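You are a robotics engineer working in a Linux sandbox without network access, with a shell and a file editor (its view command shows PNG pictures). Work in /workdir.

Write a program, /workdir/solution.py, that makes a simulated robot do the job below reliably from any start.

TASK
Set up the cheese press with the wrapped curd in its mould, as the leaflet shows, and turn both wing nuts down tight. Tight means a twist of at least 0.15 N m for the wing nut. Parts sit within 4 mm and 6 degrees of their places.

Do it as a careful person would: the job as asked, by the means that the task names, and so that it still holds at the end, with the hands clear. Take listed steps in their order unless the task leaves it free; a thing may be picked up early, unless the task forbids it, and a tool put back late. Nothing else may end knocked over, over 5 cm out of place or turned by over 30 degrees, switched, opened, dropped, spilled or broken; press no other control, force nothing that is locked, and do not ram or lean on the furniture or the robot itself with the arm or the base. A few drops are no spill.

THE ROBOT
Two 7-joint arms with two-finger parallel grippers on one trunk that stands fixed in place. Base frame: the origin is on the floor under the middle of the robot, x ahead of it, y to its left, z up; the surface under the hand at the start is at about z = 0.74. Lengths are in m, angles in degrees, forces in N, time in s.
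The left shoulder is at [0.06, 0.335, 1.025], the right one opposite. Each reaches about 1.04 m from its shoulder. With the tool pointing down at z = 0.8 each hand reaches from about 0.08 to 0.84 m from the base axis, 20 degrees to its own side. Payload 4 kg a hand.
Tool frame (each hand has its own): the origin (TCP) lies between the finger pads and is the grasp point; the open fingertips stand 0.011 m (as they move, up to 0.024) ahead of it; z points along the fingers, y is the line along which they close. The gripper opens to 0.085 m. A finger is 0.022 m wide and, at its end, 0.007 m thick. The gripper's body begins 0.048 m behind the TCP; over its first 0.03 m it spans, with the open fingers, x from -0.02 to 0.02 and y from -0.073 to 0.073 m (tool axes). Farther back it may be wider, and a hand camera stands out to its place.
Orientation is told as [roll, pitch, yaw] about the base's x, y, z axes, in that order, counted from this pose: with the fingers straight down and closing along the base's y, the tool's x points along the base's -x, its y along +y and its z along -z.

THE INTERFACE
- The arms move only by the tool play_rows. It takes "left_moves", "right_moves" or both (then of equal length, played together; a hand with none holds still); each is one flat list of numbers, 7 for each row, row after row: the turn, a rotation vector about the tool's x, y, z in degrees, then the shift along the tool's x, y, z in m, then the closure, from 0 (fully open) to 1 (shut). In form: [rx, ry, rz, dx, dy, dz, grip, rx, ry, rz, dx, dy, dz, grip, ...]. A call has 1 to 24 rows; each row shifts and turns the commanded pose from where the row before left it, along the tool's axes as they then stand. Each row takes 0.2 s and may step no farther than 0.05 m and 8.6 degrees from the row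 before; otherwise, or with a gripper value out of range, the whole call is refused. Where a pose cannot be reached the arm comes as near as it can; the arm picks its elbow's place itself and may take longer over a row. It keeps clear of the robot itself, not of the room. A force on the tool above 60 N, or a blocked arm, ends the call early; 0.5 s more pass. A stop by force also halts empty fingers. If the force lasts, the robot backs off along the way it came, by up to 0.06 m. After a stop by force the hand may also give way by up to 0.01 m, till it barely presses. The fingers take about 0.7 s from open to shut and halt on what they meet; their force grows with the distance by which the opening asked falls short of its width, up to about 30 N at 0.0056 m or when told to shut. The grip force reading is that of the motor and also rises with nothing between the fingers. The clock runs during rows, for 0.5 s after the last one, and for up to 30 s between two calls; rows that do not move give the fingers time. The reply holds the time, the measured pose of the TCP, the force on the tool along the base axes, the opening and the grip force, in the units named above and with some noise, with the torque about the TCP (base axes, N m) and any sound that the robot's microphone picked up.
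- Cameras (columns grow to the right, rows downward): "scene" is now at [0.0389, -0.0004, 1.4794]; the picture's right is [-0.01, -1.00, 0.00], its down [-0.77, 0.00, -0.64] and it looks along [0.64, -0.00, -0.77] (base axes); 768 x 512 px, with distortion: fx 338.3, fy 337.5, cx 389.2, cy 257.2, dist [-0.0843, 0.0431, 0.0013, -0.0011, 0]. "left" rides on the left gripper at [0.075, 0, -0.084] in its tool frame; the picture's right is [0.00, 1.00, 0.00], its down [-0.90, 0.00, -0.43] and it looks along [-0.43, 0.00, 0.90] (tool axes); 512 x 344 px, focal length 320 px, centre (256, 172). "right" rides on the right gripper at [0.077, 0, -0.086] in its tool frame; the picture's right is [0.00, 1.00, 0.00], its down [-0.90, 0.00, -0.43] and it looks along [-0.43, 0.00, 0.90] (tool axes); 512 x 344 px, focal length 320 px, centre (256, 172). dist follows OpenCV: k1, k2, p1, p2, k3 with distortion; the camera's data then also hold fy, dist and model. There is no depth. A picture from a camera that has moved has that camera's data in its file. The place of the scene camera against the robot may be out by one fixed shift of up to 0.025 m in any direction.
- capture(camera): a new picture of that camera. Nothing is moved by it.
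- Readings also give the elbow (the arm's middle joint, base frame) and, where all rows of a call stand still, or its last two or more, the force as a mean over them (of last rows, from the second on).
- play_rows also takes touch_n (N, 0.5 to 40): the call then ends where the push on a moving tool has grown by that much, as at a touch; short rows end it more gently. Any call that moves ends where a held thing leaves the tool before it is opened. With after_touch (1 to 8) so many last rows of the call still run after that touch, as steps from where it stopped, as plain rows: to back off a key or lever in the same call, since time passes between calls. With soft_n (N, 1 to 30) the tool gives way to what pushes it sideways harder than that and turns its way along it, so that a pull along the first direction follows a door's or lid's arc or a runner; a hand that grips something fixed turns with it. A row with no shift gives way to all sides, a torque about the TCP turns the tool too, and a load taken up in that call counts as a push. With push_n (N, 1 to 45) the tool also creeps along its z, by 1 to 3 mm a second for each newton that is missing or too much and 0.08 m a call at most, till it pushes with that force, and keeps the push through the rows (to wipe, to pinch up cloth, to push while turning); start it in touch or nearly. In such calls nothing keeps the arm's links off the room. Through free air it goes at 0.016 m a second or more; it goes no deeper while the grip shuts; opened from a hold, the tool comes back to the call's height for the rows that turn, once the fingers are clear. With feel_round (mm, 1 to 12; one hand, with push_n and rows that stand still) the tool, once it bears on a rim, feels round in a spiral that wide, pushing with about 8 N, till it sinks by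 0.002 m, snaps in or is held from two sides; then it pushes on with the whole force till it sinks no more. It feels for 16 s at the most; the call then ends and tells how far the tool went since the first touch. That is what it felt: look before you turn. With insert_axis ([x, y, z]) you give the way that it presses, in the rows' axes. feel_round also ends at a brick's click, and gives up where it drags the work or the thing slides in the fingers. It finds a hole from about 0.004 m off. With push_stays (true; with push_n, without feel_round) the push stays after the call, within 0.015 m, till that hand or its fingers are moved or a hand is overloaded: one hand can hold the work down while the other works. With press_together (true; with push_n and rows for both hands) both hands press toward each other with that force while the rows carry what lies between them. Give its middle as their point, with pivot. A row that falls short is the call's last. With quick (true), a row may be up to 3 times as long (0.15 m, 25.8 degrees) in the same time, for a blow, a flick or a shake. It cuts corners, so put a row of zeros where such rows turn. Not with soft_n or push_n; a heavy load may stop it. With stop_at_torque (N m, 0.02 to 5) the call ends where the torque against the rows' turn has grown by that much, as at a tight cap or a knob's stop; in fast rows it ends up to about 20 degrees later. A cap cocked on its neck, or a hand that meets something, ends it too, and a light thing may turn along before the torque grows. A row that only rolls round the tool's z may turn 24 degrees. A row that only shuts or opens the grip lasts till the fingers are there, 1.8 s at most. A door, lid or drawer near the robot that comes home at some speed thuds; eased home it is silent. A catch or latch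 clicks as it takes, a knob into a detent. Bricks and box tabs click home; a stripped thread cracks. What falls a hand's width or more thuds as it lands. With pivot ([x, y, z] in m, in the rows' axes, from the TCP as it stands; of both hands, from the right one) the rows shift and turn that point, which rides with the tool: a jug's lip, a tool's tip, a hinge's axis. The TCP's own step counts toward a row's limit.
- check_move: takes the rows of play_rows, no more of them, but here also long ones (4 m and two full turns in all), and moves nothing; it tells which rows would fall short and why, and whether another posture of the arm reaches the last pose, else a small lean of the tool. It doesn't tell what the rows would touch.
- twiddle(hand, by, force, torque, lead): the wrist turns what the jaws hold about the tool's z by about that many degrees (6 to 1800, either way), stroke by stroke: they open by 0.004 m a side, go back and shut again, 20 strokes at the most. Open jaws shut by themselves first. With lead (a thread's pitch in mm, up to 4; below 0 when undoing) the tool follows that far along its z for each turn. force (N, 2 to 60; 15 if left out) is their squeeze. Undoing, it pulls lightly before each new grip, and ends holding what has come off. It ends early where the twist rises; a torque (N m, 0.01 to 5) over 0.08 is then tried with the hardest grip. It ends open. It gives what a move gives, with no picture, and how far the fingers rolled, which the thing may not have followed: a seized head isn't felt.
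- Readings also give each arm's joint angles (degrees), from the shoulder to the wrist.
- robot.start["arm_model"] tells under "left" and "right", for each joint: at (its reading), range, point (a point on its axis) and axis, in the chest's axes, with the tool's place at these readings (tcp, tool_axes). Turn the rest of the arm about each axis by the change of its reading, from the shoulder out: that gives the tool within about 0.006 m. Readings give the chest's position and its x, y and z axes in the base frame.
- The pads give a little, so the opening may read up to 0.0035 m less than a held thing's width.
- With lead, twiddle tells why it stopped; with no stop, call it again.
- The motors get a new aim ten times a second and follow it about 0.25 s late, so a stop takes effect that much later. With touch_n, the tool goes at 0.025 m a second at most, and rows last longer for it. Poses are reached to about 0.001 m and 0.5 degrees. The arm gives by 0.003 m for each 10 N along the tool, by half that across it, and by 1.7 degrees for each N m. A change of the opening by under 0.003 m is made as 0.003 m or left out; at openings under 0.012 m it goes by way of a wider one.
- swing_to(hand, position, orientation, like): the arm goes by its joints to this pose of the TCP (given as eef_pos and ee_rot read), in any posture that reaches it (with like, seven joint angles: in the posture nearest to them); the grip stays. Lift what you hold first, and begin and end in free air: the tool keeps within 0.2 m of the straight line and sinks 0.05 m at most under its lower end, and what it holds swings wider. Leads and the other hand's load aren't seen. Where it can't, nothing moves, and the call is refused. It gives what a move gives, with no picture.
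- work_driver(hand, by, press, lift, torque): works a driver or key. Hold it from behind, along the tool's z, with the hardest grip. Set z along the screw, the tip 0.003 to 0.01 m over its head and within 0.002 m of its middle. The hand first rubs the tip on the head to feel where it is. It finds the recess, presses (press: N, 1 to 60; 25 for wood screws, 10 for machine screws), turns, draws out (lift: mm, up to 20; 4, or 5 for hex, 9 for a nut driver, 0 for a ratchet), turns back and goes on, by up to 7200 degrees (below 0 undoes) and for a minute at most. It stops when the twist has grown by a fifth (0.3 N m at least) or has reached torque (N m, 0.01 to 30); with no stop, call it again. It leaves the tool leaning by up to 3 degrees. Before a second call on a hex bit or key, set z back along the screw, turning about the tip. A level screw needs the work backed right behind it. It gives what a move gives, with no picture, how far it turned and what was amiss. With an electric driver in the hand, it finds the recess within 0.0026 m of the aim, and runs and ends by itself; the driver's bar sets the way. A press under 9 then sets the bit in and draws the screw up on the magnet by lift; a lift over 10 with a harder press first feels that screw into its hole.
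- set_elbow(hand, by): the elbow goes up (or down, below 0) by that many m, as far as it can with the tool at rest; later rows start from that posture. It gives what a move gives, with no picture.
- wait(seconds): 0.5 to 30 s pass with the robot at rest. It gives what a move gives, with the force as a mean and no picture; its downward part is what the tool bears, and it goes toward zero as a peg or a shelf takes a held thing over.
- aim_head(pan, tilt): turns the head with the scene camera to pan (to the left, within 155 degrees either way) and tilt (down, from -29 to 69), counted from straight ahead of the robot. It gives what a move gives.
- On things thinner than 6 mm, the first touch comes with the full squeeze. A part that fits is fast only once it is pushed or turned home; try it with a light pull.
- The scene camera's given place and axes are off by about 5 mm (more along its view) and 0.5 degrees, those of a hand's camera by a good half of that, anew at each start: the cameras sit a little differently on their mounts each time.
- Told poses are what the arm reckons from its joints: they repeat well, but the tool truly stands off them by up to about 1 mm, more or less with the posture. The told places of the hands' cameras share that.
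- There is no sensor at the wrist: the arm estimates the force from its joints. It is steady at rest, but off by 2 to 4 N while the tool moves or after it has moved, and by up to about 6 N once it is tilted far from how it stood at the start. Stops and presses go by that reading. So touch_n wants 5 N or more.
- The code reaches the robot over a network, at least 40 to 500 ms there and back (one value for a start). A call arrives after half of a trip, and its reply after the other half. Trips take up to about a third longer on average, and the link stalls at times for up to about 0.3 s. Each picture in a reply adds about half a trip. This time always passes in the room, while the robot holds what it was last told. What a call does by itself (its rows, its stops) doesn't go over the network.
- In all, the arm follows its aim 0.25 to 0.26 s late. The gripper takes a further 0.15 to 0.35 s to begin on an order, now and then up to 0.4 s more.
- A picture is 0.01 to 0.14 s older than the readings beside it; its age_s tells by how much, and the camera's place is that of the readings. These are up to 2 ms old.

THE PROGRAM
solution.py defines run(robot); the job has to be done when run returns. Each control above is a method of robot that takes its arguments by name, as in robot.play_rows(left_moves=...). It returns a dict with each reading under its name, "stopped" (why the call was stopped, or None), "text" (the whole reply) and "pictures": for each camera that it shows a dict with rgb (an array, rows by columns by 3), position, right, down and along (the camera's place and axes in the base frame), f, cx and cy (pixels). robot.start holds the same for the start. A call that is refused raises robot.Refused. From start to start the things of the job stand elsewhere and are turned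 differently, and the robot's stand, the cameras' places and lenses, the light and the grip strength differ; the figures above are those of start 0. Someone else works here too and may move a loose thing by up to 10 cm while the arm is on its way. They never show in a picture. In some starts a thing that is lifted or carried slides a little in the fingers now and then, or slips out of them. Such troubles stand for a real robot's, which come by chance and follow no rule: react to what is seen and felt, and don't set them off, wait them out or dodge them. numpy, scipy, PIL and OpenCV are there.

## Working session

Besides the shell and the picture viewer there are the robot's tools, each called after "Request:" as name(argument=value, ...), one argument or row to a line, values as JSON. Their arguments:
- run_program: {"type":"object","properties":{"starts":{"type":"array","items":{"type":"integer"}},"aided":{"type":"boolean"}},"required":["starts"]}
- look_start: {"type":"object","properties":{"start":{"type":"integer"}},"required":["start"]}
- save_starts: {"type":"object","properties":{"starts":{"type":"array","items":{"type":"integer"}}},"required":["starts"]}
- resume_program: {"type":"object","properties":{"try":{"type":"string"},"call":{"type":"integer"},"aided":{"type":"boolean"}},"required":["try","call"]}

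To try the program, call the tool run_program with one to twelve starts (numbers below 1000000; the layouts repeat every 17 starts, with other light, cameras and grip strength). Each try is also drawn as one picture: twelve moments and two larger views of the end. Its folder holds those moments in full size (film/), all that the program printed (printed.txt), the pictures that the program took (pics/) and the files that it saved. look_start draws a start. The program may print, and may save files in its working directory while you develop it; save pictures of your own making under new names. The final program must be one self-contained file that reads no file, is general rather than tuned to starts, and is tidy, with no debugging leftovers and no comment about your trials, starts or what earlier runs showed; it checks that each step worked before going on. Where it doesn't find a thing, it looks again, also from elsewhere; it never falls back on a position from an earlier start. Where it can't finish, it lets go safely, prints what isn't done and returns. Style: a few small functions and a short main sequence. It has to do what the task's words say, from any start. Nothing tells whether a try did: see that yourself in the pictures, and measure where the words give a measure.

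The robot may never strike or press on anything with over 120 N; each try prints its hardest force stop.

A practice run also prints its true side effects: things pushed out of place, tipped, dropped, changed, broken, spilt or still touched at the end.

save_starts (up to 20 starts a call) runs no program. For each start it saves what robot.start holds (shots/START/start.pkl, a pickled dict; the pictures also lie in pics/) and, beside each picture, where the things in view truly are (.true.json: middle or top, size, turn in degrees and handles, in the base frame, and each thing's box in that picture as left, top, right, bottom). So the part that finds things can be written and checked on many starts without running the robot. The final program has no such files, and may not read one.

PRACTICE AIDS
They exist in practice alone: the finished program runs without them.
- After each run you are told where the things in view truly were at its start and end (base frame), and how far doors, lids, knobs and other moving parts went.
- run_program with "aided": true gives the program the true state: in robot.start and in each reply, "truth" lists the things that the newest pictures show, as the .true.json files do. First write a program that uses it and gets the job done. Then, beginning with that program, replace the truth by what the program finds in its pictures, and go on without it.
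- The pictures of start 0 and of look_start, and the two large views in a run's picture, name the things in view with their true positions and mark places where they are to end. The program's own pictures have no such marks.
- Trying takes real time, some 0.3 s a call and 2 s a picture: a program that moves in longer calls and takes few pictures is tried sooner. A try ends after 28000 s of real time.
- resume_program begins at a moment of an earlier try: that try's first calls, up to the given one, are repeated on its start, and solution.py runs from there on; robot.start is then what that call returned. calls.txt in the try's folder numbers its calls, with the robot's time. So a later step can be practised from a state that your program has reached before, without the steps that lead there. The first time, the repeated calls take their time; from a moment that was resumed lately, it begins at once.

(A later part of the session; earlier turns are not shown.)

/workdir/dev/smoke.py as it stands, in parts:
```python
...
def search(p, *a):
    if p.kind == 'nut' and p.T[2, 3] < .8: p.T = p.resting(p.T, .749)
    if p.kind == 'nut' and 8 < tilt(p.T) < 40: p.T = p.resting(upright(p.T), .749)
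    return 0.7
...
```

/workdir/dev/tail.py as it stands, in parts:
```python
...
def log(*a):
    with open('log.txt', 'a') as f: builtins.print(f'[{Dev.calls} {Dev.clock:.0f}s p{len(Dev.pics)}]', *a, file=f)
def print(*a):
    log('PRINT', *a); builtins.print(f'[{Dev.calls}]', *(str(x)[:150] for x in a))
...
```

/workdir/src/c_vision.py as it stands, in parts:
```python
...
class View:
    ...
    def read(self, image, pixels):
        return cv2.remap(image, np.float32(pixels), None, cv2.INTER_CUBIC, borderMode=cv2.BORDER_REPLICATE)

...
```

```bash
cd /workdir
grep -nE "PRINT|=====" runs/024_start34/log.txt | cut -c1-150; awk '/===== put_on bar/{f=1} f' runs/024_start34/log.txt | grep -v " press " | head -75 | cut -c1-230
```

```text
1:[0 0s p0] ===== look_round real 0 cpu 0
15:[58 61s p12] ===== place_base real 406 cpu 71
31:[115 173s p21] ===== put_on dish real 548 cpu 75
43:[166 246s p30] PRINT Mishap: stopped in row 2 (left hand): the held thing left the tool; the commanded pose is now the measured one
79:[329 469s p61] ===== put_on mould real 1004 cpu 157
102:[414 582s p76] ===== put_on curd real 1153 cpu 165
112:[445 628s p81] PRINT Mishap: stopped in row 1 (right hand): the held thing left the tool; the commanded pose is now the measured one
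153:[610 829s p112] ===== put_on follower real 1484 cpu 188
179:[694 939s p127] ===== put_on block real 1628 cpu 198
201:[756 1018s p138] ===== put_on bar real 1739 cpu 206
218:[806 1092s p147] PRINT Mishap: stopped in row 4 (right hand): the held thing left the tool; the commanded pose is now the measured one
238:[893 1197s p166] PRINT Mishap: the bar was not found
310:[1114 1591s p208] PRINT Mishap: the bar is not in its place
382:[1341 1967s p250] PRINT Mishap: the bar is not in its place
412:[1454 2145s p273] PRINT Mishap: the bar is no longer where it was
432:[1549 2271s p293] PRINT Mishap: the bar is no longer where it was
455:[1647 2395s p313] PRINT Mishap: the fingers missed the bar
479:[1750 2522s p333] PRINT Mishap: the fingers missed the bar
486:[1755 2530s p333] PRINT Not done: the bar is not in its place; the nut is not in its place; the nut is not in its place; a nut is not tight; a nut
[756 1018s p138] ===== put_on bar real 1739 cpu 206
[776 1047s p142]   fit 0.72 n6 v4 base [0.3241 0.0256 0.7404] tilt 0.0 yaw -96.6 ERR [-0.9  0.6  0.6] foot 0.4 true tilt 0 yaw 83.0
[776 1047s p142]   fit 0.73 n1 v4 base [0.324  0.0255 0.7402] tilt 0.0 yaw -96.6 ERR [-1.   0.5  0.4] foot 0.2 true tilt 0 yaw 83.0 lens right [-1.4 -3.2  1.4] [ 0.02  0.12 -0.05]
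[789 1068s p145] search 0.89 n14 0s bar [ 0.5174 -0.0247  0.7597] tilt 0.0 yaw 93.4 ERR [-0.6  0.3  0.7] foot 0.7 true tilt 0 yaw -87.0
[789 1068s p145] plan bar 0s right grip 0 | [ 0.5164 -0.0078  0.7883] lean 0 q [ 15.  56. -40.  80.  39.  58.  31.] | [0.326  0.0424 0.8928] lean 0 q [ 29.  36. -40.  97.  26.  58.   6.]
[790 1072s p145] jaw 0.0520 width 0.0524 gf 0.0
[794 1075s p146]   fit 0.84 n1 v1 bar [ 0.5176 -0.0254  0.7597] tilt 0.0 yaw 93.4 ERR [-0.4 -0.4  0.7] foot 0.7 true tilt 0 yaw -87.0
[796 1079s p146] lower ends -0.1 above; z 0.7882 F [ 1.   0.1 -0.3] q [ 12.  59. -46.  80.  46.  61.  26.]
[797 1081s p146] jaw 0.0450 width 0.0452 gf 0.0
[798 1082s p146] jaw 0.0000 width 0.0320 gf 34.6
[802 1086s p147]   hold 0.83 bar [ 0.5167 -0.0253  0.7746] tilt 0.5 yaw 93.6 ERR [-0.3 -0.3  0.6] foot 0.9 true tilt 0 yaw -87.0 [-17.7   0.1  28.4] [179.3  -0.4  -0.7] w 0.032 gf 34.4
[806 1092s p147]     play_rows heard: thud | stopped in row 4 (right hand): the held thing left the tool
[806 1092s p147] PRINT Mishap: stopped in row 4 (right hand): the held thing left the tool; the commanded pose is now the measured one
[807 1093s p147] jaw 0.0450 width 0.0449 gf 0.0
[835 1120s p153]   fit 0.84 n0 v6  lens right [-1.3 -3.1  1.5] [0.14 0.04 0.  ]
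[861 1145s p159]   fit 0.89 n0 v6  lens left [-2.2 -1.6  5.4] [-0.15  0.   -0.09]
[864 1151s p159] search 0.78 n0 1s board [ 0.6018 -0.0194  0.7383] tilt 0.0 yaw -86.6 ERR [-1.2  0.6 -1.2] foot -1.7 true tilt 0 yaw -87.0
[864 1151s p159]   fit 0.84 n1 v12 board [ 0.6017 -0.0201  0.7383] tilt 0.0 yaw -86.7 ERR [-1.3 -0.1 -1.2] foot -1.7 true tilt 0 yaw -87.0 lens right [-1.6 -3.2  1.6] [ 0.04  0.2  -0.03] lens left [-2.1 -1.4  5.3] [-0.06 -0.03 -0.
[864 1151s p159] search 0.52 n12 8s bar [ 0.4573 -0.0011  0.7349] tilt 0.0 yaw 93.6 ERR [ 33.3  13.9 -12.1] foot -5.1 true tilt 90 yaw -88.0
[864 1151s p159] search 0.61 n13 0s nut [ 0.6486 -0.292   0.7573] tilt 89.0 yaw -81.5 ERR [-0.5 -0.7 -0.5] foot 5.4 true tilt 90 yaw -81.0
[864 1151s p159] search 0.54 n14 0s nut [ 0.4833 -0.1687  0.7572] tilt 90.8 yaw 42.8 ERR [-0.   0.1 -1. ] foot 5.0 true tilt 90 yaw 42.0
[881 1181s p163]   fit 0.78 n6 v4 base [0.3245 0.0255 0.7406] tilt 0.0 yaw -96.7 ERR [0.5 0.5 0.8] foot 0.6 true tilt 0 yaw 83.0
[881 1181s p163]   fit 0.82 n1 v4 base [0.3245 0.0255 0.7406] tilt 0.0 yaw -96.6 ERR [0.5 0.5 0.8] foot 0.6 true tilt 0 yaw 83.0 lens left [-2.1 -1.5  5.3] [-0.07  0.01 -0.05]
[893 1197s p166] search 0.35 n14 3s bar [ 0.4573 -0.0011  0.7349] tilt 0.0 yaw 93.6 ERR [ 33.3  13.9 -12.1] foot -5.1 true tilt 90 yaw -88.0
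[893 1197s p166] search 0.35 n11 4s bar [ 0.4573 -0.0011  0.7349] tilt 0.0 yaw 93.6 ERR [ 33.3  13.9 -12.1] foot -5.1 true tilt 90 yaw -88.0
[893 1197s p166] search 0.35 n14 6s bar [ 0.4573 -0.0011  0.7349] tilt 0.0 yaw 93.6 ERR [ 33.3  13.9 -12.1] foot -5.1 true tilt 90 yaw -88.0
[893 1197s p166] search 0.35 n11 6s bar [ 0.4573 -0.0011  0.7349] tilt 0.0 yaw 93.6 ERR [ 33.3  13.9 -12.1] foot -5.1 true tilt 90 yaw -88.0
[893 1197s p166] PRINT Mishap: the bar was not found
[919 1241s p172]   fit 0.90 n0 v6  lens left [-2.1 -1.6  5.4] [-0.14  0.02 -0.09]
[945 1266s p178]   fit 0.83 n0 v6  lens right [-1.2 -3.1  1.5] [0.12 0.02 0.  ]
[947 1270s p178] search 0.78 n0 0s board [ 0.6017 -0.0194  0.738 ] tilt 0.0 yaw -86.6 ERR [-1.3  0.6 -1.5] foot -2.0 true tilt 0 yaw -87.0
[947 1270s p178]   fit 0.84 n1 v12 board [ 0.6017 -0.0201  0.7382] tilt 0.0 yaw -86.7 ERR [-1.3 -0.1 -1.3] foot -1.8 true tilt 0 yaw -87.0 lens right [-1.6 -3.2  1.6] [ 0.06  0.18 -0.03] lens left [-2.  -1.4  5.3] [-0.03 -0.04 -0.
[947 1270s p178] search 0.49 n12 10s bar [ 0.4258 -0.0182  0.7581] tilt 0.0 yaw 91.5 ERR [ 1.8 -3.2 11.1] foot 18.1 true tilt 90 yaw -88.0
[947 1270s p178] search 0.53 n9 12s bar [0.742  0.0645 0.7511] tilt 8.0 yaw 93.6 ERR [317.3  78.4   4. ] foot -0.9 true tilt 90 yaw -88.0
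[947 1270s p178] search 0.61 n13 0s nut [ 0.6488 -0.292   0.7574] tilt 89.3 yaw -81.8 ERR [-0.3 -0.6 -0.5] foot 5.4 true tilt 90 yaw -81.0
[947 1270s p178] search 0.54 n14 0s nut [ 0.4834 -0.1686  0.7564] tilt 89.8 yaw 42.6 ERR [ 0.   0.2 -1.6] foot 4.4 true tilt 90 yaw 42.0
[964 1314s p182]   fit 0.72 n6 v4 base [0.3241 0.0255 0.74  ] tilt 0.0 yaw -96.5 ERR [0.1 0.5 0.2] foot 0.0 true tilt 0 yaw 83.0
[964 1314s p182]   fit 0.74 n1 v4 base [0.324  0.0255 0.7399] tilt 0.0 yaw -96.6 ERR [0.  0.5 0.1] foot -0.1 true tilt 0 yaw 83.0 lens right [-1.3 -3.1  1.4] [ 0.08  0.08 -0.02]
[984 1343s p186]   fit 0.77 n6 v4 base [0.3244 0.0256 0.74  ] tilt 0.0 yaw -96.7 ERR [0.4 0.6 0.2] foot -0.0 true tilt 0 yaw 83.0
[984 1343s p186]   fit 0.82 n1 v4 base [0.3245 0.0257 0.7406] tilt 0.0 yaw -96.6 ERR [0.5 0.7 0.8] foot 0.6 true tilt 0 yaw 83.0 lens left [-2.1 -1.4  5.3] [-0.06  0.03 -0.09]
[996 1360s p189] search 0.35 n14 4s bar [0.7477 0.0402 0.7514] tilt 3.5 yaw 93.3 ERR [324.2  55.2   4.4] foot 10.4 true tilt 90 yaw -88.0
[996 1360s p189] search 0.35 n11 4s bar [0.7477 0.0402 0.7514] tilt 3.5 yaw 93.3 ERR [324.2  55.2   4.4] foot 10.4 true tilt 90 yaw -88.0
[996 1360s p189] plan bar 0s left
[996 1360s p189] plan bar 0s left
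[996 1360s p189] SHOVE [0.6929 0.136  0.7776] [0.7079 0.11   0.7776]
[997 1371s p189] jaw 0.0000 width 0.0000 gf 27.8
[1000 1377s p189] lower ends 1.1 above; z 0.7787 F [-0.4 -0.5 -0.7] q [14. 64. -8. 50.  8. 67. 39.]
[1015 1398s p192] search 0.45 n14 4s bar [0.7443 0.0395 0.7486] tilt 2.9 yaw 93.4 ERR [320.8  54.6   1.6] foot 7.7 true tilt 90 yaw -88.0
[1015 1398s p192] search 0.45 n11 4s bar [0.7443 0.0396 0.7486] tilt 2.9 yaw 93.4 ERR [320.8  54.6   1.6] foot 7.8 true tilt 90 yaw -88.0
[1015 1398s p192] plan bar 0s left
[1015 1398s p192] plan bar 0s left
[1015 1398s p192] SHOVE [0.6895 0.1354 0.784 ] [0.7045 0.1095 0.784 ]
[1016 1410s p192] jaw 0.0000 width 0.0000 gf 27.6
[1019 1416s p192] lower ends 1.0 above; z 0.7850 F [-0.5 -1.6 -1. ] q [14. 62. -8. 52.  8. 66. 39.]
[1034 1435s p195] search 0.47 n14 4s bar [0.7435 0.0518 0.7481] tilt 6.8 yaw 93.4 ERR [320.5  66.8   1.1] foot 6.0 true tilt 90 yaw -88.0
[1034 1435s p195] search 0.47 n11 4s bar [0.7435 0.0518 0.7481] tilt 6.8 yaw 93.4 ERR [320.5  66.8   1.1] foot 6.0 true tilt 90 yaw -88.0
[1034 1435s p195] plan bar 0s left
[1034 1435s p195] plan bar 0s left
[1034 1435s p195] SHOVE [0.6891 0.1478 0.7823] [0.7041 0.1219 0.7823]
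[1035 1447s p195] jaw 0.0000 width 0.0000 gf 18.0
[1038 1453s p195] lower ends -0.1 above; z 0.7822 F [-1.  -1.4 -0.1] q [ 12.  62. -10.  53.   9.  66.  39.]
[1053 1473s p198] search 0.39 n14 4s bar [0.7434 0.0508 0.749 ] tilt 2.9 yaw 93.4 ERR [319.9  65.9   2. ] foot 7.9 true tilt 90 yaw -88.0
[1053 1473s p198] search 0.42 n11 4s bar [0.7439 0.0465 0.7551] tilt 6.1 yaw 93.4 ERR [320.9  61.7   8. ] foot 12.5 true tilt 90 yaw -88.0
[1053 1473s p198] plan bar 0s left
[1053 1473s p198] plan bar 0s left
[1053 1473s p198] SHOVE [0.6895 0.1426 0.7798] [0.7045 0.1166 0.7798]
[1054 1485s p198] jaw 0.0000 width 0.0000 gf 26.8
[1057 1491s p198] lower ends -0.4 above; z 0.7794 F [-0.2 -1.8  0.6] q [ 13.  63. -10.  52.  10.  66.  38.]
[1072 1512s p201] search 0.46 n14 4s bar [0.7453 0.0253 0.7548] tilt 2.2 yaw 93.4 ERR [321.6  40.5   7.8] foot 12.5 true tilt 90 yaw -88.0
[1072 1512s p201] search 0.46 n11 4s bar [0.7453 0.0254 0.7549] tilt 2.2 yaw 93.4 ERR [321.6  40.6   7.9] foot 12.7 true tilt 90 yaw -88.0
[1072 1512s p201] plan bar 0s left
[1072 1512s p201] plan bar 0s left
[1072 1512s p201] SHOVE [0.6903 0.1213 0.7799] [0.7053 0.0953 0.7799]
[1073 1523s p201] jaw 0.0000 width 0.0000 gf 28.3
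[1076 1529s p201] lower ends 0.8 above; z 0.7807 F [-1.5  0.3 -0.7] q [ 14.  64. -10.  50.  10.  67.  36.]
```

View /workdir/runs/024_start34/film.png

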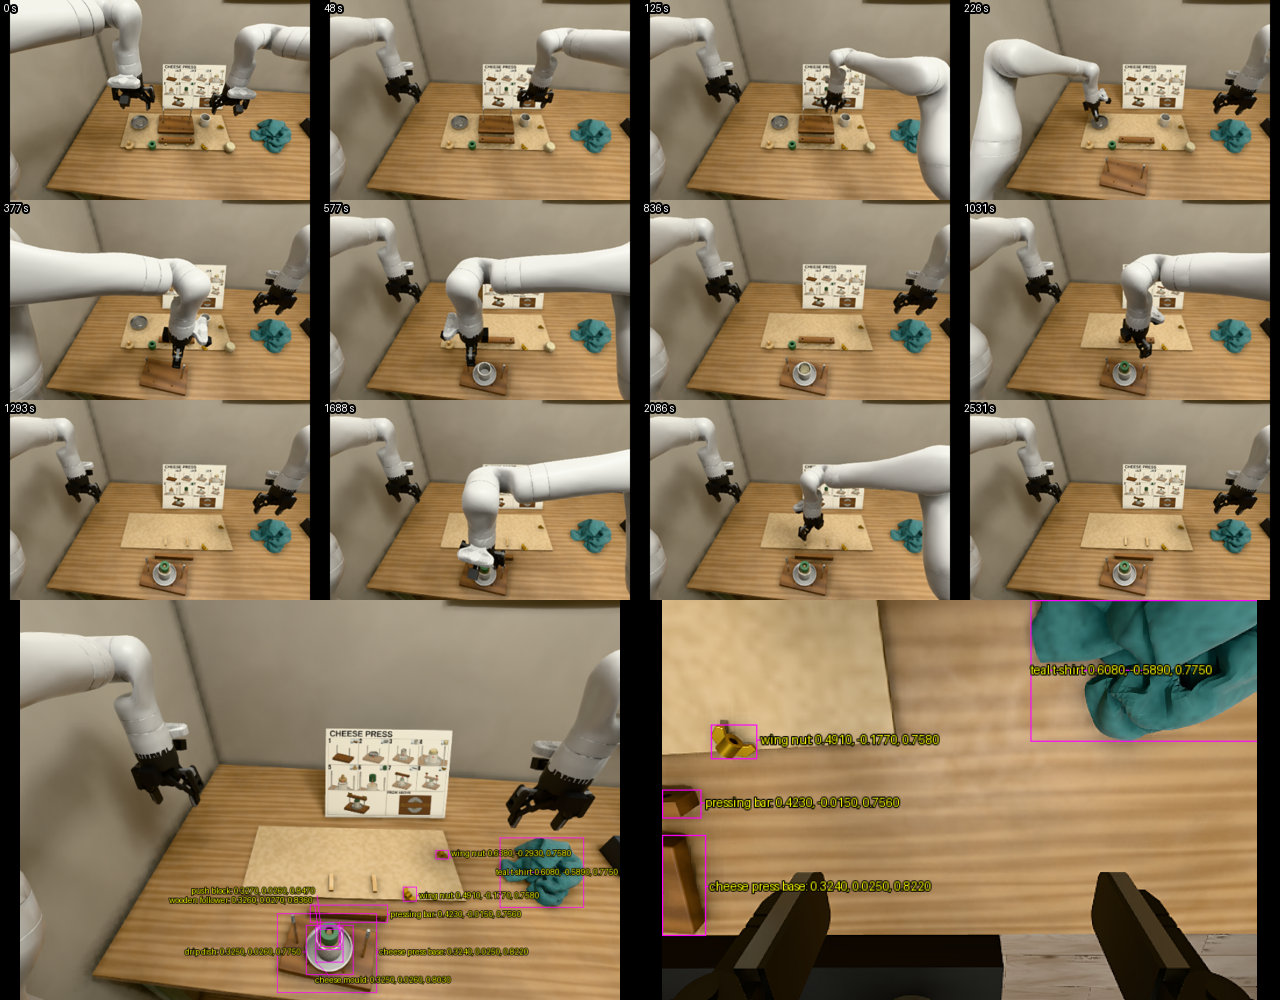

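```bash
cd /workdir && sed -n '15,75p' runs/024_start39/log.txt | grep -v " press " | cut -c1-200; echo ....; grep -n -B14 -A6 "upper arm on something outside)" runs/024_start39/log.txt | grep -v " press " | head -30 | cut -c1-260; grep -E "press .* curd" runs/024_start39/log.txt | cut -c1-130 | awk 'NR%2'; grep -h "END elbow" runs/024_*/log.txt; grep -c ELBOW runs/024_*/log.txt
```

```text
[59 65s p12] ===== place_base real 453 cpu 71
[72 112s p15] search 0.63 n14 0s base [ 0.6342 -0.0732  0.7516] tilt 0.0 yaw 89.8 ERR [0.2 0.8 2.8] foot 2.6 true tilt 0 yaw -91.0
[72 112s p15] plan base 0s right grip 0 | [ 0.634  -0.1512  0.8981] lean 0 q [  0.  52. -40.  62.  32.  75. -36.] | [0.3461 0.1055 0.8865] lean 0 q [ 34.  44. -40.  84.  30.  64. 100.]
[73 115s p15] jaw 0.0400 width 0.0400 gf 0.1
[78 119s p16]   fit 0.64 n1 v1 base [ 0.6345 -0.0747  0.7516] tilt 0.0 yaw 89.8 ERR [ 0.5 -0.7  2.8] foot 2.6 true tilt 0 yaw -91.0
[82 127s p16] lower ends -0.4 above; z 0.8977 F [2.  0.7 1.8] q [  5.  49. -26.  63.  21.  72. -30.]
[83 128s p16] jaw 0.0300 width 0.0300 gf 0.1
[84 130s p16] jaw 0.0000 width 0.0075 gf 34.5
[88 134s p17]   hold 0.74 base [ 0.635  -0.0762  0.7642] tilt 1.4 yaw 89.3 ERR [ 0.2 -0.3  1.4] foot 0.8 true tilt 1 yaw -91.0 [  0.5 -75.1 149.1] [ 127.  -125.6    1.1] w 0.0075 gf 34.6
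[91 139s p17]     play_rows stopped in row 11 (right hand): the held thing left the tool
[91 139s p17] PRINT Mishap: stopped in row 11 (right hand): the held thing left the tool; the commanded pose is now the measured one
[92 140s p17] jaw 0.0300 width 0.0300 gf 0.0
[121 169s p23]   fit 0.86 n0 v6  lens right [-0.4  0.9  3.4] [-0.03  0.17 -0.2 ]
[123 173s p23] PRINT Mishap: the way is blocked
[125 179s p23] UNFOLD left [-30.8, 25.8, -38.2, 76.3, 15.5, 83.2, 83.7]
[127 180s p23] ELBOW left [0.2112, 0.428, 1.4051] -> [0.2091, 0.406, 1.4109] wall 0.525 [-24.8, 23.9, -27.7, 76.6, 10.8, 82.2, 87.7] [0.5202, 0.3851, 1.0598]
[127 180s p23]     set_elbow left hand out of reach, approached as far as the arm can: row 1
[154 205s p29]   fit 0.84 n0 v6  lens left [ 0.5 -0.  -4. ] [-0.28  0.16  0.02]
[183 233s p35]   fit 0.85 n0 v6  lens right [-0.4  0.9  3.4] [-0.    0.17 -0.17]
[186 239s p35] search 0.59 n0 1s board [ 0.6025 -0.0742  0.738 ] tilt 0.0 yaw -90.5 ERR [-1.5 -0.2 -1.5] foot -2.0 true tilt 0 yaw -91.0
[186 239s p35]   fit 0.74 n1 v12 board [ 0.6028 -0.0749  0.7384] tilt 0.0 yaw -90.6 ERR [-1.2 -0.9 -1.1] foot -1.6 true tilt 0 yaw -91.0 lens right [-0.7  0.8  3.4] [-0.02  0.36 -0.18] lens left [ 0.8
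[186 239s p35] search 0.81 n6 15s base [0.3946 0.0235 0.7446] tilt 3.1 yaw 108.2 ERR [-0.9 -0.2 -0.3] foot 1.6 true tilt 3 yaw -72.0
[186 239s p35] search 0.88 n7 1s bar [ 0.5182 -0.0737  0.7599] tilt 0.0 yaw 89.4 ERR [-0.8 -0.7  0.9] foot 0.9 true tilt 0 yaw -91.0
[186 239s p35] search 0.80 n8 1s dish [0.7027 0.1936 0.7489] tilt 0.0 yaw 0.0 ERR [-1.3 -0.4 -0.1] foot -0.1 true tilt 0 yaw -22.0
[186 239s p35] search 0.77 n9 0s mould [ 0.6922 -0.2873  0.751 ] tilt 0.0 yaw 0.0 ERR [-0.8 -0.3  2. ] foot 2.0 true tilt 0 yaw 161.0
[186 239s p35] search 0.70 n10 1s follower [0.5267 0.1724 0.7494] tilt 0.0 yaw 0.0 ERR [-0.3 -0.6  0.5] foot 0.4 true tilt 0 yaw -71.0
[186 239s p35] search 0.54 n11 1s curd [ 0.5953 -0.2725  0.7499] tilt 0.0 yaw 0.0 ERR [-0.7 -0.5  0.9] foot 0.9 true tilt 0 yaw -106.0
[186 239s p35] search 0.81 n12 15s block [0.4407 0.1258 0.7616] tilt 91.5 yaw 89.7 ERR [-1.3 -0.3  1.1] foot 8.9 true tilt 90 yaw 90.0
[186 239s p35] search 0.57 n13 5s nut [ 0.4755 -0.2278  0.759 ] tilt 91.6 yaw 39.5 ERR [-1.2 -0.4  0.7] foot 6.6 true tilt 90 yaw 39.0
[186 239s p35] search 0.54 n14 0s nut [ 0.4522 -0.3305  0.7497] tilt 90.5 yaw 116.8 ERR [-0.8 -1.5  0.6] foot 6.6 true tilt 89 yaw 116.0
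[199 284s p38] search 0.61 n14 1s base [0.396  0.0242 0.746 ] tilt 3.3 yaw 109.0 ERR [0.2 0.2 1.1] foot 2.8 true tilt 3 yaw -72.0
[199 284s p38] plan base 0s right grip 0 | [ 0.4128 -0.0495  0.8937] lean 3 q [ 13.  33. -40. 101.  29.  54. -46.] | [ 0.3308 -0.1308  0.8865] lean 0 q [  5.  22. -40. 119.  20.  45. 122.]
[200 289s p38] jaw 0.0400 width 0.0405 gf 0.1
[204 294s p39]   fit 0.64 n1 v1 base [0.3963 0.0238 0.746 ] tilt 3.3 yaw 109.0 ERR [ 0.5 -0.1  1.1] foot 2.8 true tilt 3 yaw -72.0
[206 300s p39] lower ends 1.0 above; z 0.8947 F [1.8 1.1 2.1] q [ 21.  30. -28. 100.  21.  52. -39.]
[207 302s p39] jaw 0.0300 width 0.0305 gf 0.1
[208 303s p39] jaw 0.0000 width 0.0075 gf 34.6
[212 307s p40]   hold 0.69 base [0.3964 0.021  0.759 ] tilt 3.0 yaw 107.4 ERR [ 0.9 -0.3  1.1] foot 1.9 true tilt 3 yaw -73.0 [ -2.3 -75.2 148.8] [-128.8  125.4   -3.1] w 0.0075 gf 34.6
[218 320s p40]     play_rows stopped in row 9 (right hand): touch
[219 322s p40]     play_rows stopped in row 3 (right hand): touch
[219 322s p40] lower ends 10.0 above; z 0.8891 F [ 0.9  0.3 -7.2] q [-12.  40. -74. 117.  44.  61.  97.]
[220 323s p40] jaw 0.0300 width 0.0300 gf 0.1
[220 323s p40] put_down [ 0.3304 -0.1295  0.889 ] lean 2
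[240 349s p44]   fit 0.35 n1 v4 base [ 0.3231 -0.208   0.7416] tilt 0.0 yaw -96.4 ERR [ 5.1 -1.   1.8] foot 1.6 true tilt 0 yaw 80.0
[240 349s p44]   fit 0.52 n1 v4 base [ 0.322  -0.2063  0.7398] tilt 0.0 yaw -97.1 ERR [4.  0.7 0. ] foot -0.2 true tilt 0 yaw 80.0 lens right [-0.4  1.6  3.4] [ 0.4   0.05 -0.22]
[240 349s p44] ===== put_on dish real 846 cpu 120
[262 379s p48]   fit 0.75 n1 v4 base [ 0.3177 -0.2068  0.7401] tilt 0.0 yaw -99.8 ERR [-0.3  0.2  0.3] foot 0.1 true tilt 0 yaw 80.0
[262 379s p48]   fit 0.77 n1 v4 base [ 0.3176 -0.2068  0.74  ] tilt 0.0 yaw -99.7 ERR [-0.4  0.2  0.2] foot 0.0 true tilt 0 yaw 80.0 lens left [ 0.5  0.2 -4.1] [-0.14  0.1   0.  ]
[275 397s p51] search 0.81 n14 1s dish [0.7034 0.194  0.7496] tilt 0.0 yaw 0.0 ERR [-0.6 -0.   0.6] foot 0.6 true tilt 0 yaw -22.0
[275 397s p51] plan dish 2s left grip 0 | [0.6584 0.168  0.78  ] lean 0 q [ -2.  63. -40.  64.  39.  65.  22.] | [ 0.2664 -0.1981  0.7964] lean 0 q [ 48.  56. -40.  78.  38.  60.   5.]
[276 401s p51] jaw 0.0200 width 0.0205 gf 0.0
[282 407s p52]   fit 0.76 n1 v1 dish [0.7032 0.194  0.7496] tilt 0.0 yaw 0.0 ERR [-0.8 -0.   0.6] foot 0.6 true tilt 0 yaw -22.0
[286 413s p52] lower ends -1.1 above; z 0.7789 F [ 1.  -1.3  0. ] q [  4.  60. -25.  64.  24.  61.  30.]
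[286 413s p52] jaw 0.0200 width 0.0205 gf 0.1
[287 415s p52] jaw 0.0000 width 0.0045 gf 32.9
[291 418s p53]   hold 0.79 dish [0.7034 0.1937 0.7633] tilt 0.3 yaw 0.0 ERR [-0.6 -0.2  0.3] foot 0.0 true tilt 0 yaw -22.0 [  0.  -52.   29.9] [156.1 -89.4  -0.3] w 0.0045 gf 32.6
[301 433s p54]   hold 0.76 dish [ 0.318  -0.2079  0.7877] tilt 0.7 yaw -40.1 ERR [-1.   0.2  0.7] foot 0.1 true tilt 0 yaw -62.0 [ -0.  -51.9  30.2] [156.  -89.3  -0.4] w 0.0045 gf 32.4
[301 433s p54]   fit 0.59 n1 v1 base [ 0.317  -0.2064  0.74  ] tilt 0.0 yaw -99.7 ERR [-1.   0.6  0.2] foot 0.0 true tilt 0 yaw 80.0
[306 438s p55]   hold 0.77 dish [ 0.3169 -0.2062  0.7801] tilt 0.1 yaw -39.6 ERR [-1.1 -0.2  0.1] foot -0.0 true tilt 0 yaw -62.0 [ -0.  -51.8  30.3] [155.9 -89.3  -0.4] w 0.0045 gf 32.4
[306 438s p55]   fit 0.60 n1 v1 base [ 0.3171 -0.2064  0.74  ] tilt 0.0 yaw -99.9 ERR [-0.9  0.6  0.2] foot 0.0 true tilt 0 yaw 80.0
[310 443s p55] lower ends 1.9 above; z 0.7961 F [0.8 0.1 1.3] q [ 52.  54. -32.  78.  31.  57.   9.]
....
150-[558 778s p100] seated True [ 2.   1.2 76.4] follower [ 0.3186 -0.209   0.8165] tilt 0.0 yaw -99.3 ERR [-0.4  0.   0.6] foot 0.5 true tilt 0 yaw -170.0
151-[558 778s p100] ===== put_on block real 1432 cpu 159
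152-[571 796s p103] search 0.82 n14 0s block [0.4413 0.1257 0.7609] tilt 90.2 yaw 89.9 ERR [-0.7 -0.4  0.8] foot 9.0 true tilt 90 yaw 90.0
153-[571 796s p103] plan block 1s left
154-[571 796s p103] plan block 3s left grip 0 | [0.4692 0.1256 0.775 ] lean 15 q [  0.  56. -40.  87.  28.  62. -47.] | [0.533  0.1379 0.7768] lean 75 q [-22.  88. -40.  56. -18.  88. 129.]
155-[572 803s p103] jaw 0.0620 width 0.0625 gf 0.0
156-[577 810s p104]   fit 0.76 n1 v1 block [0.4418 0.1258 0.7609] tilt 90.2 yaw 89.9 ERR [-0.2 -0.2  0.8] foot 9.0 true tilt 90 yaw 90.0
157-[581 817s p104] lower ends -1.9 above; z 0.7731 F [ 0.9 -1.3 -0.3] q [ 30.  49.  13.  88. -17.  59. -10.]
158-[582 818s p104] jaw 0.0500 width 0.0505 gf 0.0
159-[583 820s p104] jaw 0.0340 width 0.0395 gf 20.3
160-[587 824s p105]   hold 0.75 block [0.442  0.1252 0.7756] tilt 89.9 yaw 89.7 ERR [ 0.  -0.9  0.6] foot 8.8 true tilt 90 yaw 90.0 [-23.4  -0.2  19.8] [-80.8  80.1 -61.5] w 0.0395 gf 20.3
162:[590 831s p105] PRINT Mishap: stopped in row 19 (left hand): the arm was blocked (upper arm on something outside); the commanded pose is now the measured one
163-[591 834s p105] ELBOW left [0.4501, 0.47, 1.096] -> [0.4641, 0.38, 1.132] wall 0.525 [-6.4, 75.3, -4.5, 60.4, -47.9, 98.2, 140.2] [0.529, 0.1264, 0.8142]
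[492 694s p89]   press 0.78 rel [ 3.2  2.  36.3] curd [ 0.3191 -0.2105  0.7769] tilt 0.2 yaw -99.7 ERR [-1.  -0.4  0.9] foot 0.8 t
[675 930s p121]   press 0.00 rel [ 3.7  2.4 37. ] curd [ 0.3204 -0.2104  0.7778] tilt 0.2 yaw -99.2 ERR [ 0.3 -0.3  1.8] foot 1.7 
[760 1045s p136]   press 0.13 rel [ 3.7  2.3 36.1] curd [ 0.3191 -0.211   0.7769] tilt 0.2 yaw -99.3 ERR [-1.  -1.   0.9] foot 0.8
[886 1213s p161]   press 0.08 rel [ 3.7  2.3 35.9] curd [ 0.3192 -0.211   0.7763] tilt 0.2 yaw -99.4 ERR [-0.9 -0.9  0.3] foot 0.2
[967 1327s p176]   press 0.00 rel [ 4.5  2.4 36.6] curd [ 0.3202 -0.2112  0.7779] tilt 0.2 yaw -98.9 ERR [ 0.2 -1.1  1.9] foot 1.8
[1196 1662s p213]   press 0.00 rel [ 4.5  2.5 37.3] curd [ 0.3199 -0.211   0.7779] tilt 0.2 yaw -99.0 ERR [ 0.9 -0.9  1.9] foot 1.
[1502 2215s p257]   press 0.00 rel [ 4.   2.7 36.9] curd [ 0.3193 -0.2111  0.7777] tilt 0.2 yaw -98.9 ERR [ 0.3 -1.1  1.7] foot 1.
[1755 2530s p333] END elbow 0.369 real 3683 cpu 519
[1563 2299s p270] END elbow 0.47 real 4017 cpu 271
[1094 1739s p180] END elbow 0.4501 real 3286 cpu 182
[1098 1872s p181] END elbow 0.437 real 3324 cpu 189
[1179 1918s p198] END elbow 0.4601 real 3651 cpu 215
[1382 2074s p235] END elbow 0.4561 real 3739 cpu 247
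[1106 1541s p182] END elbow 0.3691 real 2993 cpu 202
[1236 1663s p206] END elbow 0.414 real 3128 cpu 199
[1125 1570s p189] END elbow 0.502 real 3139 cpu 198
[1184 1663s p200] END elbow 0.4108 real 3225 cpu 195
[1153 1663s p188] END elbow 0.3741 real 3125 cpu 192
[1168 1740s p205] END elbow 0.4281 real 3534 cpu 233
runs/024_start34/log.txt:0
runs/024_start39/log.txt:4
runs/024_start40/log.txt:0
runs/024_start41/log.txt:0
runs/024_start42/log.txt:0
runs/024_start43/log.txt:1
runs/024_start45/log.txt:0
runs/024_start46/log.txt:0
runs/024_start47/log.txt:1
runs/024_start48/log.txt:0
runs/024_start49/log.txt:0
runs/024_start50/log.txt:0
```

```bash
cd /workdir && cat > dev/stats.py <<'EOF'
import re,sys,glob,collections,numpy as np
S=collections.defaultdict(list)
for d in sys.argv[1:]:
    survey=False
    for l in open(d+'/log.txt'):
        m=re.search(r'\] +(search|fit|hold|press) (\S+) (n\d+ \S+ )?.*?(\w+) \[[^\]]*\] tilt (\S+) yaw \S+ ERR \[([^\]]*)\].*true tilt (\S+)',l)
        if 'board' in l and 'search' in l: survey=True
        elif 'search' not in l and 'board' not in l: survey=False
        if not m: continue
        try: q=float(m[2])
        except: continue
        err=np.linalg.norm([float(x) for x in m[6].split()][:2]); ctx=m[1]
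        if ctx=='search': ctx='survey' if survey else 'locate'
        if ctx=='fit': ctx='fit '+m[3].split()[1]+(' lens' if 'lens' in l else '')
        S[(ctx,m[4])].append((q,err,d[-2:]))
for k in sorted(S):
    a=S[k]; good=sorted(x[0] for x in a if x[1]<3); bad=sorted(((x[0],round(x[1]),x[2]) for x in a if x[1]>=3),reverse=True)
    if k[0]!='press': print(k,len(a),'good low',good[:4],'med',np.median(good) if good else '', 'bad',len(bad),bad[:4])
EOF
python dev/stats.py runs/024_*; grep -h "seated.* dish" runs/024_*/log.txt | awk 'NR%2' | cut -c1-140
```

```text
('fit v1', 'bar') 18 good low [0.8, 0.84, 0.84, 0.85] med 0.865 bad 4 [(0.39, 5, '34'), (0.39, 5, '34'), (0.39, 4, '34'), (0.35, 32, '34')]
('fit v1', 'base') 686 good low [0.51, 0.51, 0.51, 0.52] med 0.68 bad 1 [(0.6, 3, '42')]
('fit v1', 'block') 13 good low [0.76, 0.78, 0.78, 0.79] med 0.79 bad 0 []
('fit v1', 'curd') 13 good low [0.46, 0.48, 0.48, 0.53] med 0.55 bad 0 []
('fit v1', 'dish') 13 good low [0.73, 0.75, 0.76, 0.76] med 0.78 bad 0 []
('fit v1', 'follower') 13 good low [0.61, 0.62, 0.63, 0.67] med 0.69 bad 0 []
('fit v1', 'mould') 12 good low [0.63, 0.65, 0.67, 0.67] med 0.7 bad 0 []
('fit v1', 'nut') 49 good low [0.64, 0.65, 0.66, 0.67] med 0.74 bad 0 []
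('fit v12 lens', 'board') 27 good low [0.69, 0.7, 0.7, 0.7] med 0.75 bad 1 [(0.7, 4, '42')]
('fit v3', 'base') 6 good low [0.7, 0.7, 0.7] med 0.7 bad 3 [(0.25, 11, '48'), (0.25, 11, '48'), (0.25, 11, '48')]
('fit v4', 'base') 197 good low [0.42, 0.51, 0.57, 0.58] med 0.72 bad 2 [(0.35, 5, '39'), (0.21, 14, '48')]
('fit v4 lens', 'base') 196 good low [0.67, 0.68, 0.68, 0.69] med 0.75 bad 1 [(0.52, 4, '39')]
('hold', 'bar') 35 good low [0.65, 0.68, 0.69, 0.71] med 0.76 bad 0 []
('hold', 'base') 13 good low [0.69, 0.69, 0.7, 0.74] med 0.75 bad 0 []
('hold', 'block') 37 good low [0.61, 0.65, 0.66, 0.67] med 0.71 bad 0 []
('hold', 'curd') 37 good low [0.47, 0.48, 0.48, 0.48] med 0.53 bad 8 [(0.61, 3, '42'), (0.59, 3, '48'), (0.56, 3, '34'), (0.56, 3, '34')]
('hold', 'dish') 37 good low [0.69, 0.72, 0.74, 0.74] med 0.77 bad 0 []
('hold', 'follower') 37 good low [0.51, 0.54, 0.55, 0.56] med 0.62 bad 0 []
('hold', 'mould') 36 good low [0.58, 0.59, 0.6, 0.61] med 0.66 bad 0 []
('hold', 'nut') 93 good low [0.59, 0.65, 0.67, 0.67] med 0.74 bad 0 []
('locate', 'bar') 52 good low [0.47, 0.47, 0.85, 0.86] med 0.895 bad 36 [(0.5, 5, '34'), (0.5, 5, '34'), (0.48, 329, '34'), (0.48, 329, '34')]
('locate', 'base') 15 good low [0.54, 0.54, 0.59, 0.59] med 0.71 bad 0 []
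('locate', 'block') 16 good low [0.77, 0.8, 0.8, 0.81] med 0.82 bad 2 [(0.35, 74, '50'), (0.35, 74, '50')]
('locate', 'curd') 13 good low [0.51, 0.53, 0.56, 0.56] med 0.59 bad 0 []
('locate', 'dish') 13 good low [0.74, 0.77, 0.8, 0.81] med 0.82 bad 0 []
('locate', 'follower') 17 good low [0.63, 0.65, 0.66, 0.68] med 0.7 bad 4 [(0.35, 87, '43'), (0.35, 87, '43'), (0.35, 87, '43'), (0.35, 87, '43')]
('locate', 'mould') 13 good low [0.61, 0.71, 0.72, 0.73] med 0.75 bad 0 []
('locate', 'nut') 51 good low [0.63, 0.67, 0.67, 0.67] med 0.73 bad 0 []
('survey', 'bar') 30 good low [0.5, 0.75, 0.82, 0.83] med 0.88 bad 9 [(0.68, 6, '34'), (0.68, 5, '34'), (0.53, 327, '34'), (0.52, 36, '34')]
('survey', 'base') 14 good low [0.55, 0.61, 0.61, 0.72] med 0.78 bad 0 []
('survey', 'block') 18 good low [0.81, 0.83, 0.84, 0.88] med 0.9 bad 0 []
('survey', 'board') 27 good low [0.43, 0.51, 0.51, 0.52] med 0.6 bad 0 []
('survey', 'curd') 15 good low [0.49, 0.52, 0.54, 0.54] med 0.58 bad 0 []
('survey', 'dish') 14 good low [0.65, 0.73, 0.74, 0.75] med 0.76 bad 0 []
('survey', 'follower') 17 good low [0.61, 0.64, 0.66, 0.66] med 0.7 bad 0 []
('survey', 'mould') 16 good low [0.38, 0.72, 0.76, 0.77] med 0.8 bad 1 [(0.35, 830, '50')]
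('survey', 'nut') 55 good low [0.36, 0.43, 0.53, 0.53] med 0.6 bad 1 [(0.63, 3, '42')]
[329 469s p61] seated True [-0.6  0.1 27. ] dish [0.3247 0.0261 0.7678] tilt 0.0 yaw -51.1 ERR [-0.3  0.1  1.8] foot 1.8 true tilt 0 yaw -13
[329 465s p59] seated True [ 0.7  0.4 26.9] dish [ 0.3178 -0.2076  0.7676] tilt 0.0 yaw -40.1 ERR [-1.2  0.4  1.6] foot 1.6 true tilt 0 yaw 
[180 260s p32] seated True [-0.5  0.9 26.8] dish [0.3335 0.0261 0.7675] tilt 0.0 yaw 64.7 ERR [0.5 0.1 1.5] foot 1.5 true tilt 0 yaw -6.0
[201 324s p36] seated True [ 0.3 -0.7 26.7] dish [0.3036 0.0325 0.7675] tilt 0.0 yaw -135.8 ERR [0.6 0.5 1.5] foot 1.5 true tilt 0 yaw 130.0
[179 276s p32] seated True [-0.3  2.6 26.8] dish [0.327  0.0731 0.7671] tilt 0.0 yaw -5.5 ERR [-0.   1.1  1.1] foot 1.1 true tilt 0 yaw -173
[198 284s p36] seated True [-0.2  0.8 26.7] dish [0.3207 0.0215 0.7672] tilt 0.0 yaw -7.3 ERR [-0.3  0.5  1.2] foot 1.2 true tilt 0 yaw 119.
[197 260s p36] seated True [-0.1 -1.4 26.7] dish [0.3894 0.0217 0.7667] tilt 0.0 yaw -77.3 ERR [-0.6  1.7  0.7] foot 0.7 true tilt 0 yaw -12
[182 227s p32] seated True [ 0.2  0.3 27.1] dish [0.3588 0.0372 0.7683] tilt 0.0 yaw -86.1 ERR [-0.2  0.2  2.3] foot 2.3 true tilt 0 yaw 175
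[182 243s p32] seated True [-0.1  1.1 26.9] dish [0.3859 0.1185 0.7673] tilt 0.0 yaw -115.1 ERR [-0.1 -0.5  1.3] foot 1.3 true tilt 0 yaw 3.
[232 309s p43] seated True [ 0.2 -0.7 26.9] dish [0.3991 0.0359 0.7676] tilt 0.0 yaw -162.6 ERR [ 0.1 -0.1  1.6] foot 1.6 true tilt 0 yaw -1
[196 254s p36] seated True [-0.2  0.9 26.8] dish [0.396  0.0314 0.7674] tilt 0.0 yaw 53.7 ERR [1.  0.4 1.4] foot 1.4 true tilt 0 yaw 30.0
[185 271s p32] seated True [-0.3  1.3 26.7] dish [0.3938 0.0303 0.7672] tilt 0.0 yaw -72.3 ERR [ 0.8 -0.7  1.2] foot 1.2 true tilt 0 yaw -68
```

```bash
cd /workdir && for s in 39 40 41 42 43 45 46 47 48 49 50; do echo "== $s"; awk '/===== tighten/{f=1; printf "\n  |"} f&&/straddle gap/{printf " gap %s:", $6} f&&/ stroke /{printf " %s/%s/%s", substr($9,4), $(NF-2), $NF}' runs/024_start$s/log.txt | sed -E 's/\.0//g' | awk 'NF{n=split($0,a," "); s=a[2]" "a[3]" n="n-3; for(i=(n>13?n-9:4);i<=n;i++) s=s" "a[i]; print s}'; done; grep -h "stroke" runs/024_*/log.txt | awk '{split($5,a,"/"); if (a[1]<a[2]-6 && $7<88) n++} END{print "short strokes", n, "of", NR}'
```

```text
== 39
gap 0.69: n=31 18/43/80 18/27/80 18/11/80 173/-4/80 168/-4/80 168/-9/80 168/-18/80 168/-27/80 168/-33/80 168/-40/80
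gap 0.42: n=8 173/61/80 168/61/80 168/56/80 168/48/80 168/39/80 168/29/80 168/19/80 173/9/80
== 40
gap 17: n=28 181/125/94 181/109/94 181/93/94 167/82/94 167/82/94 167/75/94 167/66/94 167/56/94 173/47/94 167/37/94
gap 0.87: n=7 173/-127/94 167/-125/94 167/-129/94 167/-139/94 167/-148/94 167/-159/94 167/-169/94
== 41
gap 0.71: n=25 18/-98/75 18/-113/75 18/-130/75 17/-145/75 164/-145/75 167/-149/75 167/-157/75 167/-166/75 17/-175/75 167/176/75
gap 0.49: n=7 17/-37/75 167/-37/75 167/-39/75 17/-47/75 17/-56/75 17/-66/75 177/-75/75
== 42
gap 0.39: n=39 18/86/-80 18/70/-80 18/54/-80 168/41/-80 168/41/-80 168/35/-80 168/26/-80 168/17/-80 168/8/-80 173/-2/-80
gap 0.44: n=8 173/13/-80 168/12/-80 168/6/-80 168/-4/-80 168/-14/-80 168/-24/-80 168/-34/-80 173/-43/-80
== 43
gap 12: n=25 179/-69/83 179/-85/83 179/-101/83 171/-116/83 167/-120/82 167/-123/82 167/-132/82 167/-141/82 167/-150/82 171/-160/82
gap 0.69: n=7 171/3/82 167/3/82 167/2/82 167/-7/82 167/-16/82 167/-26/82 167/-36/82
== 45
gap 14: n=26 18/153/87 18/136/87 176/120/87 164/113/87 168/111/87 168/102/87 168/94/87 168/84/87 168/75/87 168/66/87
gap 0.41: n=7 172/129/87 168/130/87 168/127/87 168/118/87 168/108/87 168/98/87 168/88/87
== 46
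gap 18: n=24 18/-171/-86 18/173/-86 176/157/-86 168/148/-86 168/146/-86 168/138/-86 168/129/-86 168/119/-86 168/109/-87 168/100/-87
gap 0.35: n=7 172/46/-87 168/48/-87 168/44/-87 168/36/-87 168/26/-87 168/16/-87 168/6/-87
== 47
gap 0.94: n=32 179/-32/95 179/-47/95 173/-63/95 166/-63/95 166/-73/95 166/-82/95 166/-92/95 166/-101/95 166/-110/95 173/-117/95
gap 0.76: n=7 173/-141/95 166/-139/95 166/-143/95 166/-152/95 166/-162/95 166/-172/95 166/178/95
== 48
gap 0.63: n=33 181/-179/-103 181/165/-103 176/149/-103 168/139/-103 168/136/-103 168/127/-103 168/118/-103 172/110/-103 172/101/-103 172/92/-103
gap 1.85: n=7 172/-19/-103 168/-19/-103 168/-21/-103 172/-29/-103 172/-38/-103 172/-48/-103 172/-58/-103
== 49
gap 0.94: n=25 18/-73/-97 18/-89/-97 18/-104/-97 168/-120/-97 168/-118/-97 168/-126/-97 168/-135/-97 168/-144/-97 168/-153/-97 172/-162/-97
gap 19: n=7 172/75/-97 168/75/-97 168/72/-97 168/63/-97 168/53/-97 168/44/-97 172/34/-97
== 50
gap 0.57: n=50 179/-88/93 179/-104/93 179/-120/93 167/-134/93 163/-136/93 167/-144/93 167/-154/93 167/-163/93 167/-173/92 167/178/92
gap 0.61: n=7 171/-35/92 167/-35/92 167/-38/92 167/-47/92 167/-57/92 167/-66/92 167/-76/92
short strokes 3 of 902
```

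```bash
cd /workdir && cat > dev/tz.py <<'EOF'
import re,sys,numpy as np
A=[];B=[]
for d in sys.argv[1:]:
    R=[]
    for l in open(d+'/log.txt'):
        if '===== tighten' in l: R.append([])
        m=re.search(r'stroke (\S+)/(\S+) wound (\S+) w (\S+) .* Tz (\S+)',l)
        if m and R: R[-1].append((float(m[2]),float(m[5])))
    if len(R)<2: continue
    a=np.array(R[0]); k=np.argmax(a[:,0]==10); base=np.mean(a[:max(k-9,3),1])
    x=a[k-10:k+6,1]-base; y=np.array(R[1])[-7:,1]-base
    print(d[-2:],round(base,2),'sd',round(np.std(a[:k-9,1]),2),np.round(x,2),np.round(y,2)); A.append(x); B.append(y)
print(np.round(np.mean(A,0),2),np.round(np.mean(B,0),2))
EOF
python -c "import numpy as np; np.set_printoptions(linewidth=250); exec(open('dev/tz.py').read())" runs/024_start{39,40,41,42,43,45,46,47,48,49,50}
```

```text
39 -0.15 sd 0.06 [ 0.03 -0.12 -0.06 -0.02  0.19 -0.09  0.05 -0.07  0.06  0.    0.03  0.11  0.1  -0.01  0.24 -0.16] [0.06 0.12 0.28 0.23 0.32 0.33 0.06]
40 0.16 sd 0.06 [ 0.1   0.06 -0.09  0.04 -0.05 -0.03 -0.    0.09  0.07 -0.08  0.12  0.2   0.15  0.26  0.31  0.06] [-0.05  0.2   0.18  0.29  0.24  0.34  0.19]
41 -0.03 sd 0.06 [-0.08 -0.03 -0.06  0.03  0.05  0.04 -0.05 -0.08  0.09 -0.08  0.13  0.16  0.15  0.29  0.42  0.01] [-0.17  0.18  0.23  0.27  0.26  0.48  0.46]
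42 -0.13 sd 0.07 [ 0.04 -0.02 -0.03 -0.04  0.05  0.03 -0.    0.14 -0.03  0.03  0.05  0.16  0.19  0.34  0.29  0.48] [0.1  0.13 0.18 0.14 0.38 0.33 0.32]
43 -0.05 sd 0.1 [ 0.07 -0.09 -0.08 -0.14 -0.   -0.05  0.01 -0.04  0.04 -0.09  0.12  0.15  0.21  0.22  0.32  0.26] [-0.02  0.27  0.22  0.28  0.29  0.24  0.19]
45 -0.12 sd 0.07 [-0.07  0.04  0.17 -0.03  0.03  0.08  0.11  0.08  0.04  0.1   0.21  0.26  0.51  0.35  0.13  0.05] [-0.09  0.09  0.18  0.16  0.27  0.27  0.2 ]
46 0.13 sd 0.08 [-0.08 -0.03 -0.11 -0.03 -0.01 -0.1   0.14 -0.08  0.   -0.18 -0.08  0.   -0.04  0.07  0.03 -0.08] [-0.06 -0.04  0.12  0.28  0.11 -0.06  0.04]
47 0.07 sd 0.08 [0.04 0.11 0.03 0.02 0.07 0.   0.12 0.1  0.06 0.2  0.27 0.24 0.26 0.34 0.23 0.44] [-0.03  0.35  0.27  0.15  0.42  0.36  0.28]
48 -0.09 sd 0.05 [ 0.01 -0.04  0.   -0.09  0.09  0.01 -0.08  0.01 -0.14  0.16  0.02  0.03  0.21  0.3   0.24  0.3 ] [-0.05  0.07  0.21  0.25  0.19  0.27  0.17]
49 -0.04 sd 0.04 [ 0.03 -0.1   0.01 -0.07 -0.04 -0.01 -0.01 -0.06  0.07  0.    0.    0.05  0.14  0.26  0.14  0.21] [0.   0.13 0.13 0.18 0.17 0.24 0.26]
50 -0.08 sd 0.05 [ 0.    0.   -0.05 -0.04 -0.01  0.04  0.03  0.   -0.04 -0.05  0.07  0.07  0.12  0.1   0.17  0.3 ] [-0.06  0.11  0.06  0.09  0.19  0.17  0.2 ]
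[ 0.01 -0.02 -0.02 -0.03  0.03 -0.01  0.03  0.01  0.02  0.    0.09  0.13  0.18  0.23  0.23  0.17] [-0.03  0.15  0.19  0.21  0.26  0.27  0.22]
```

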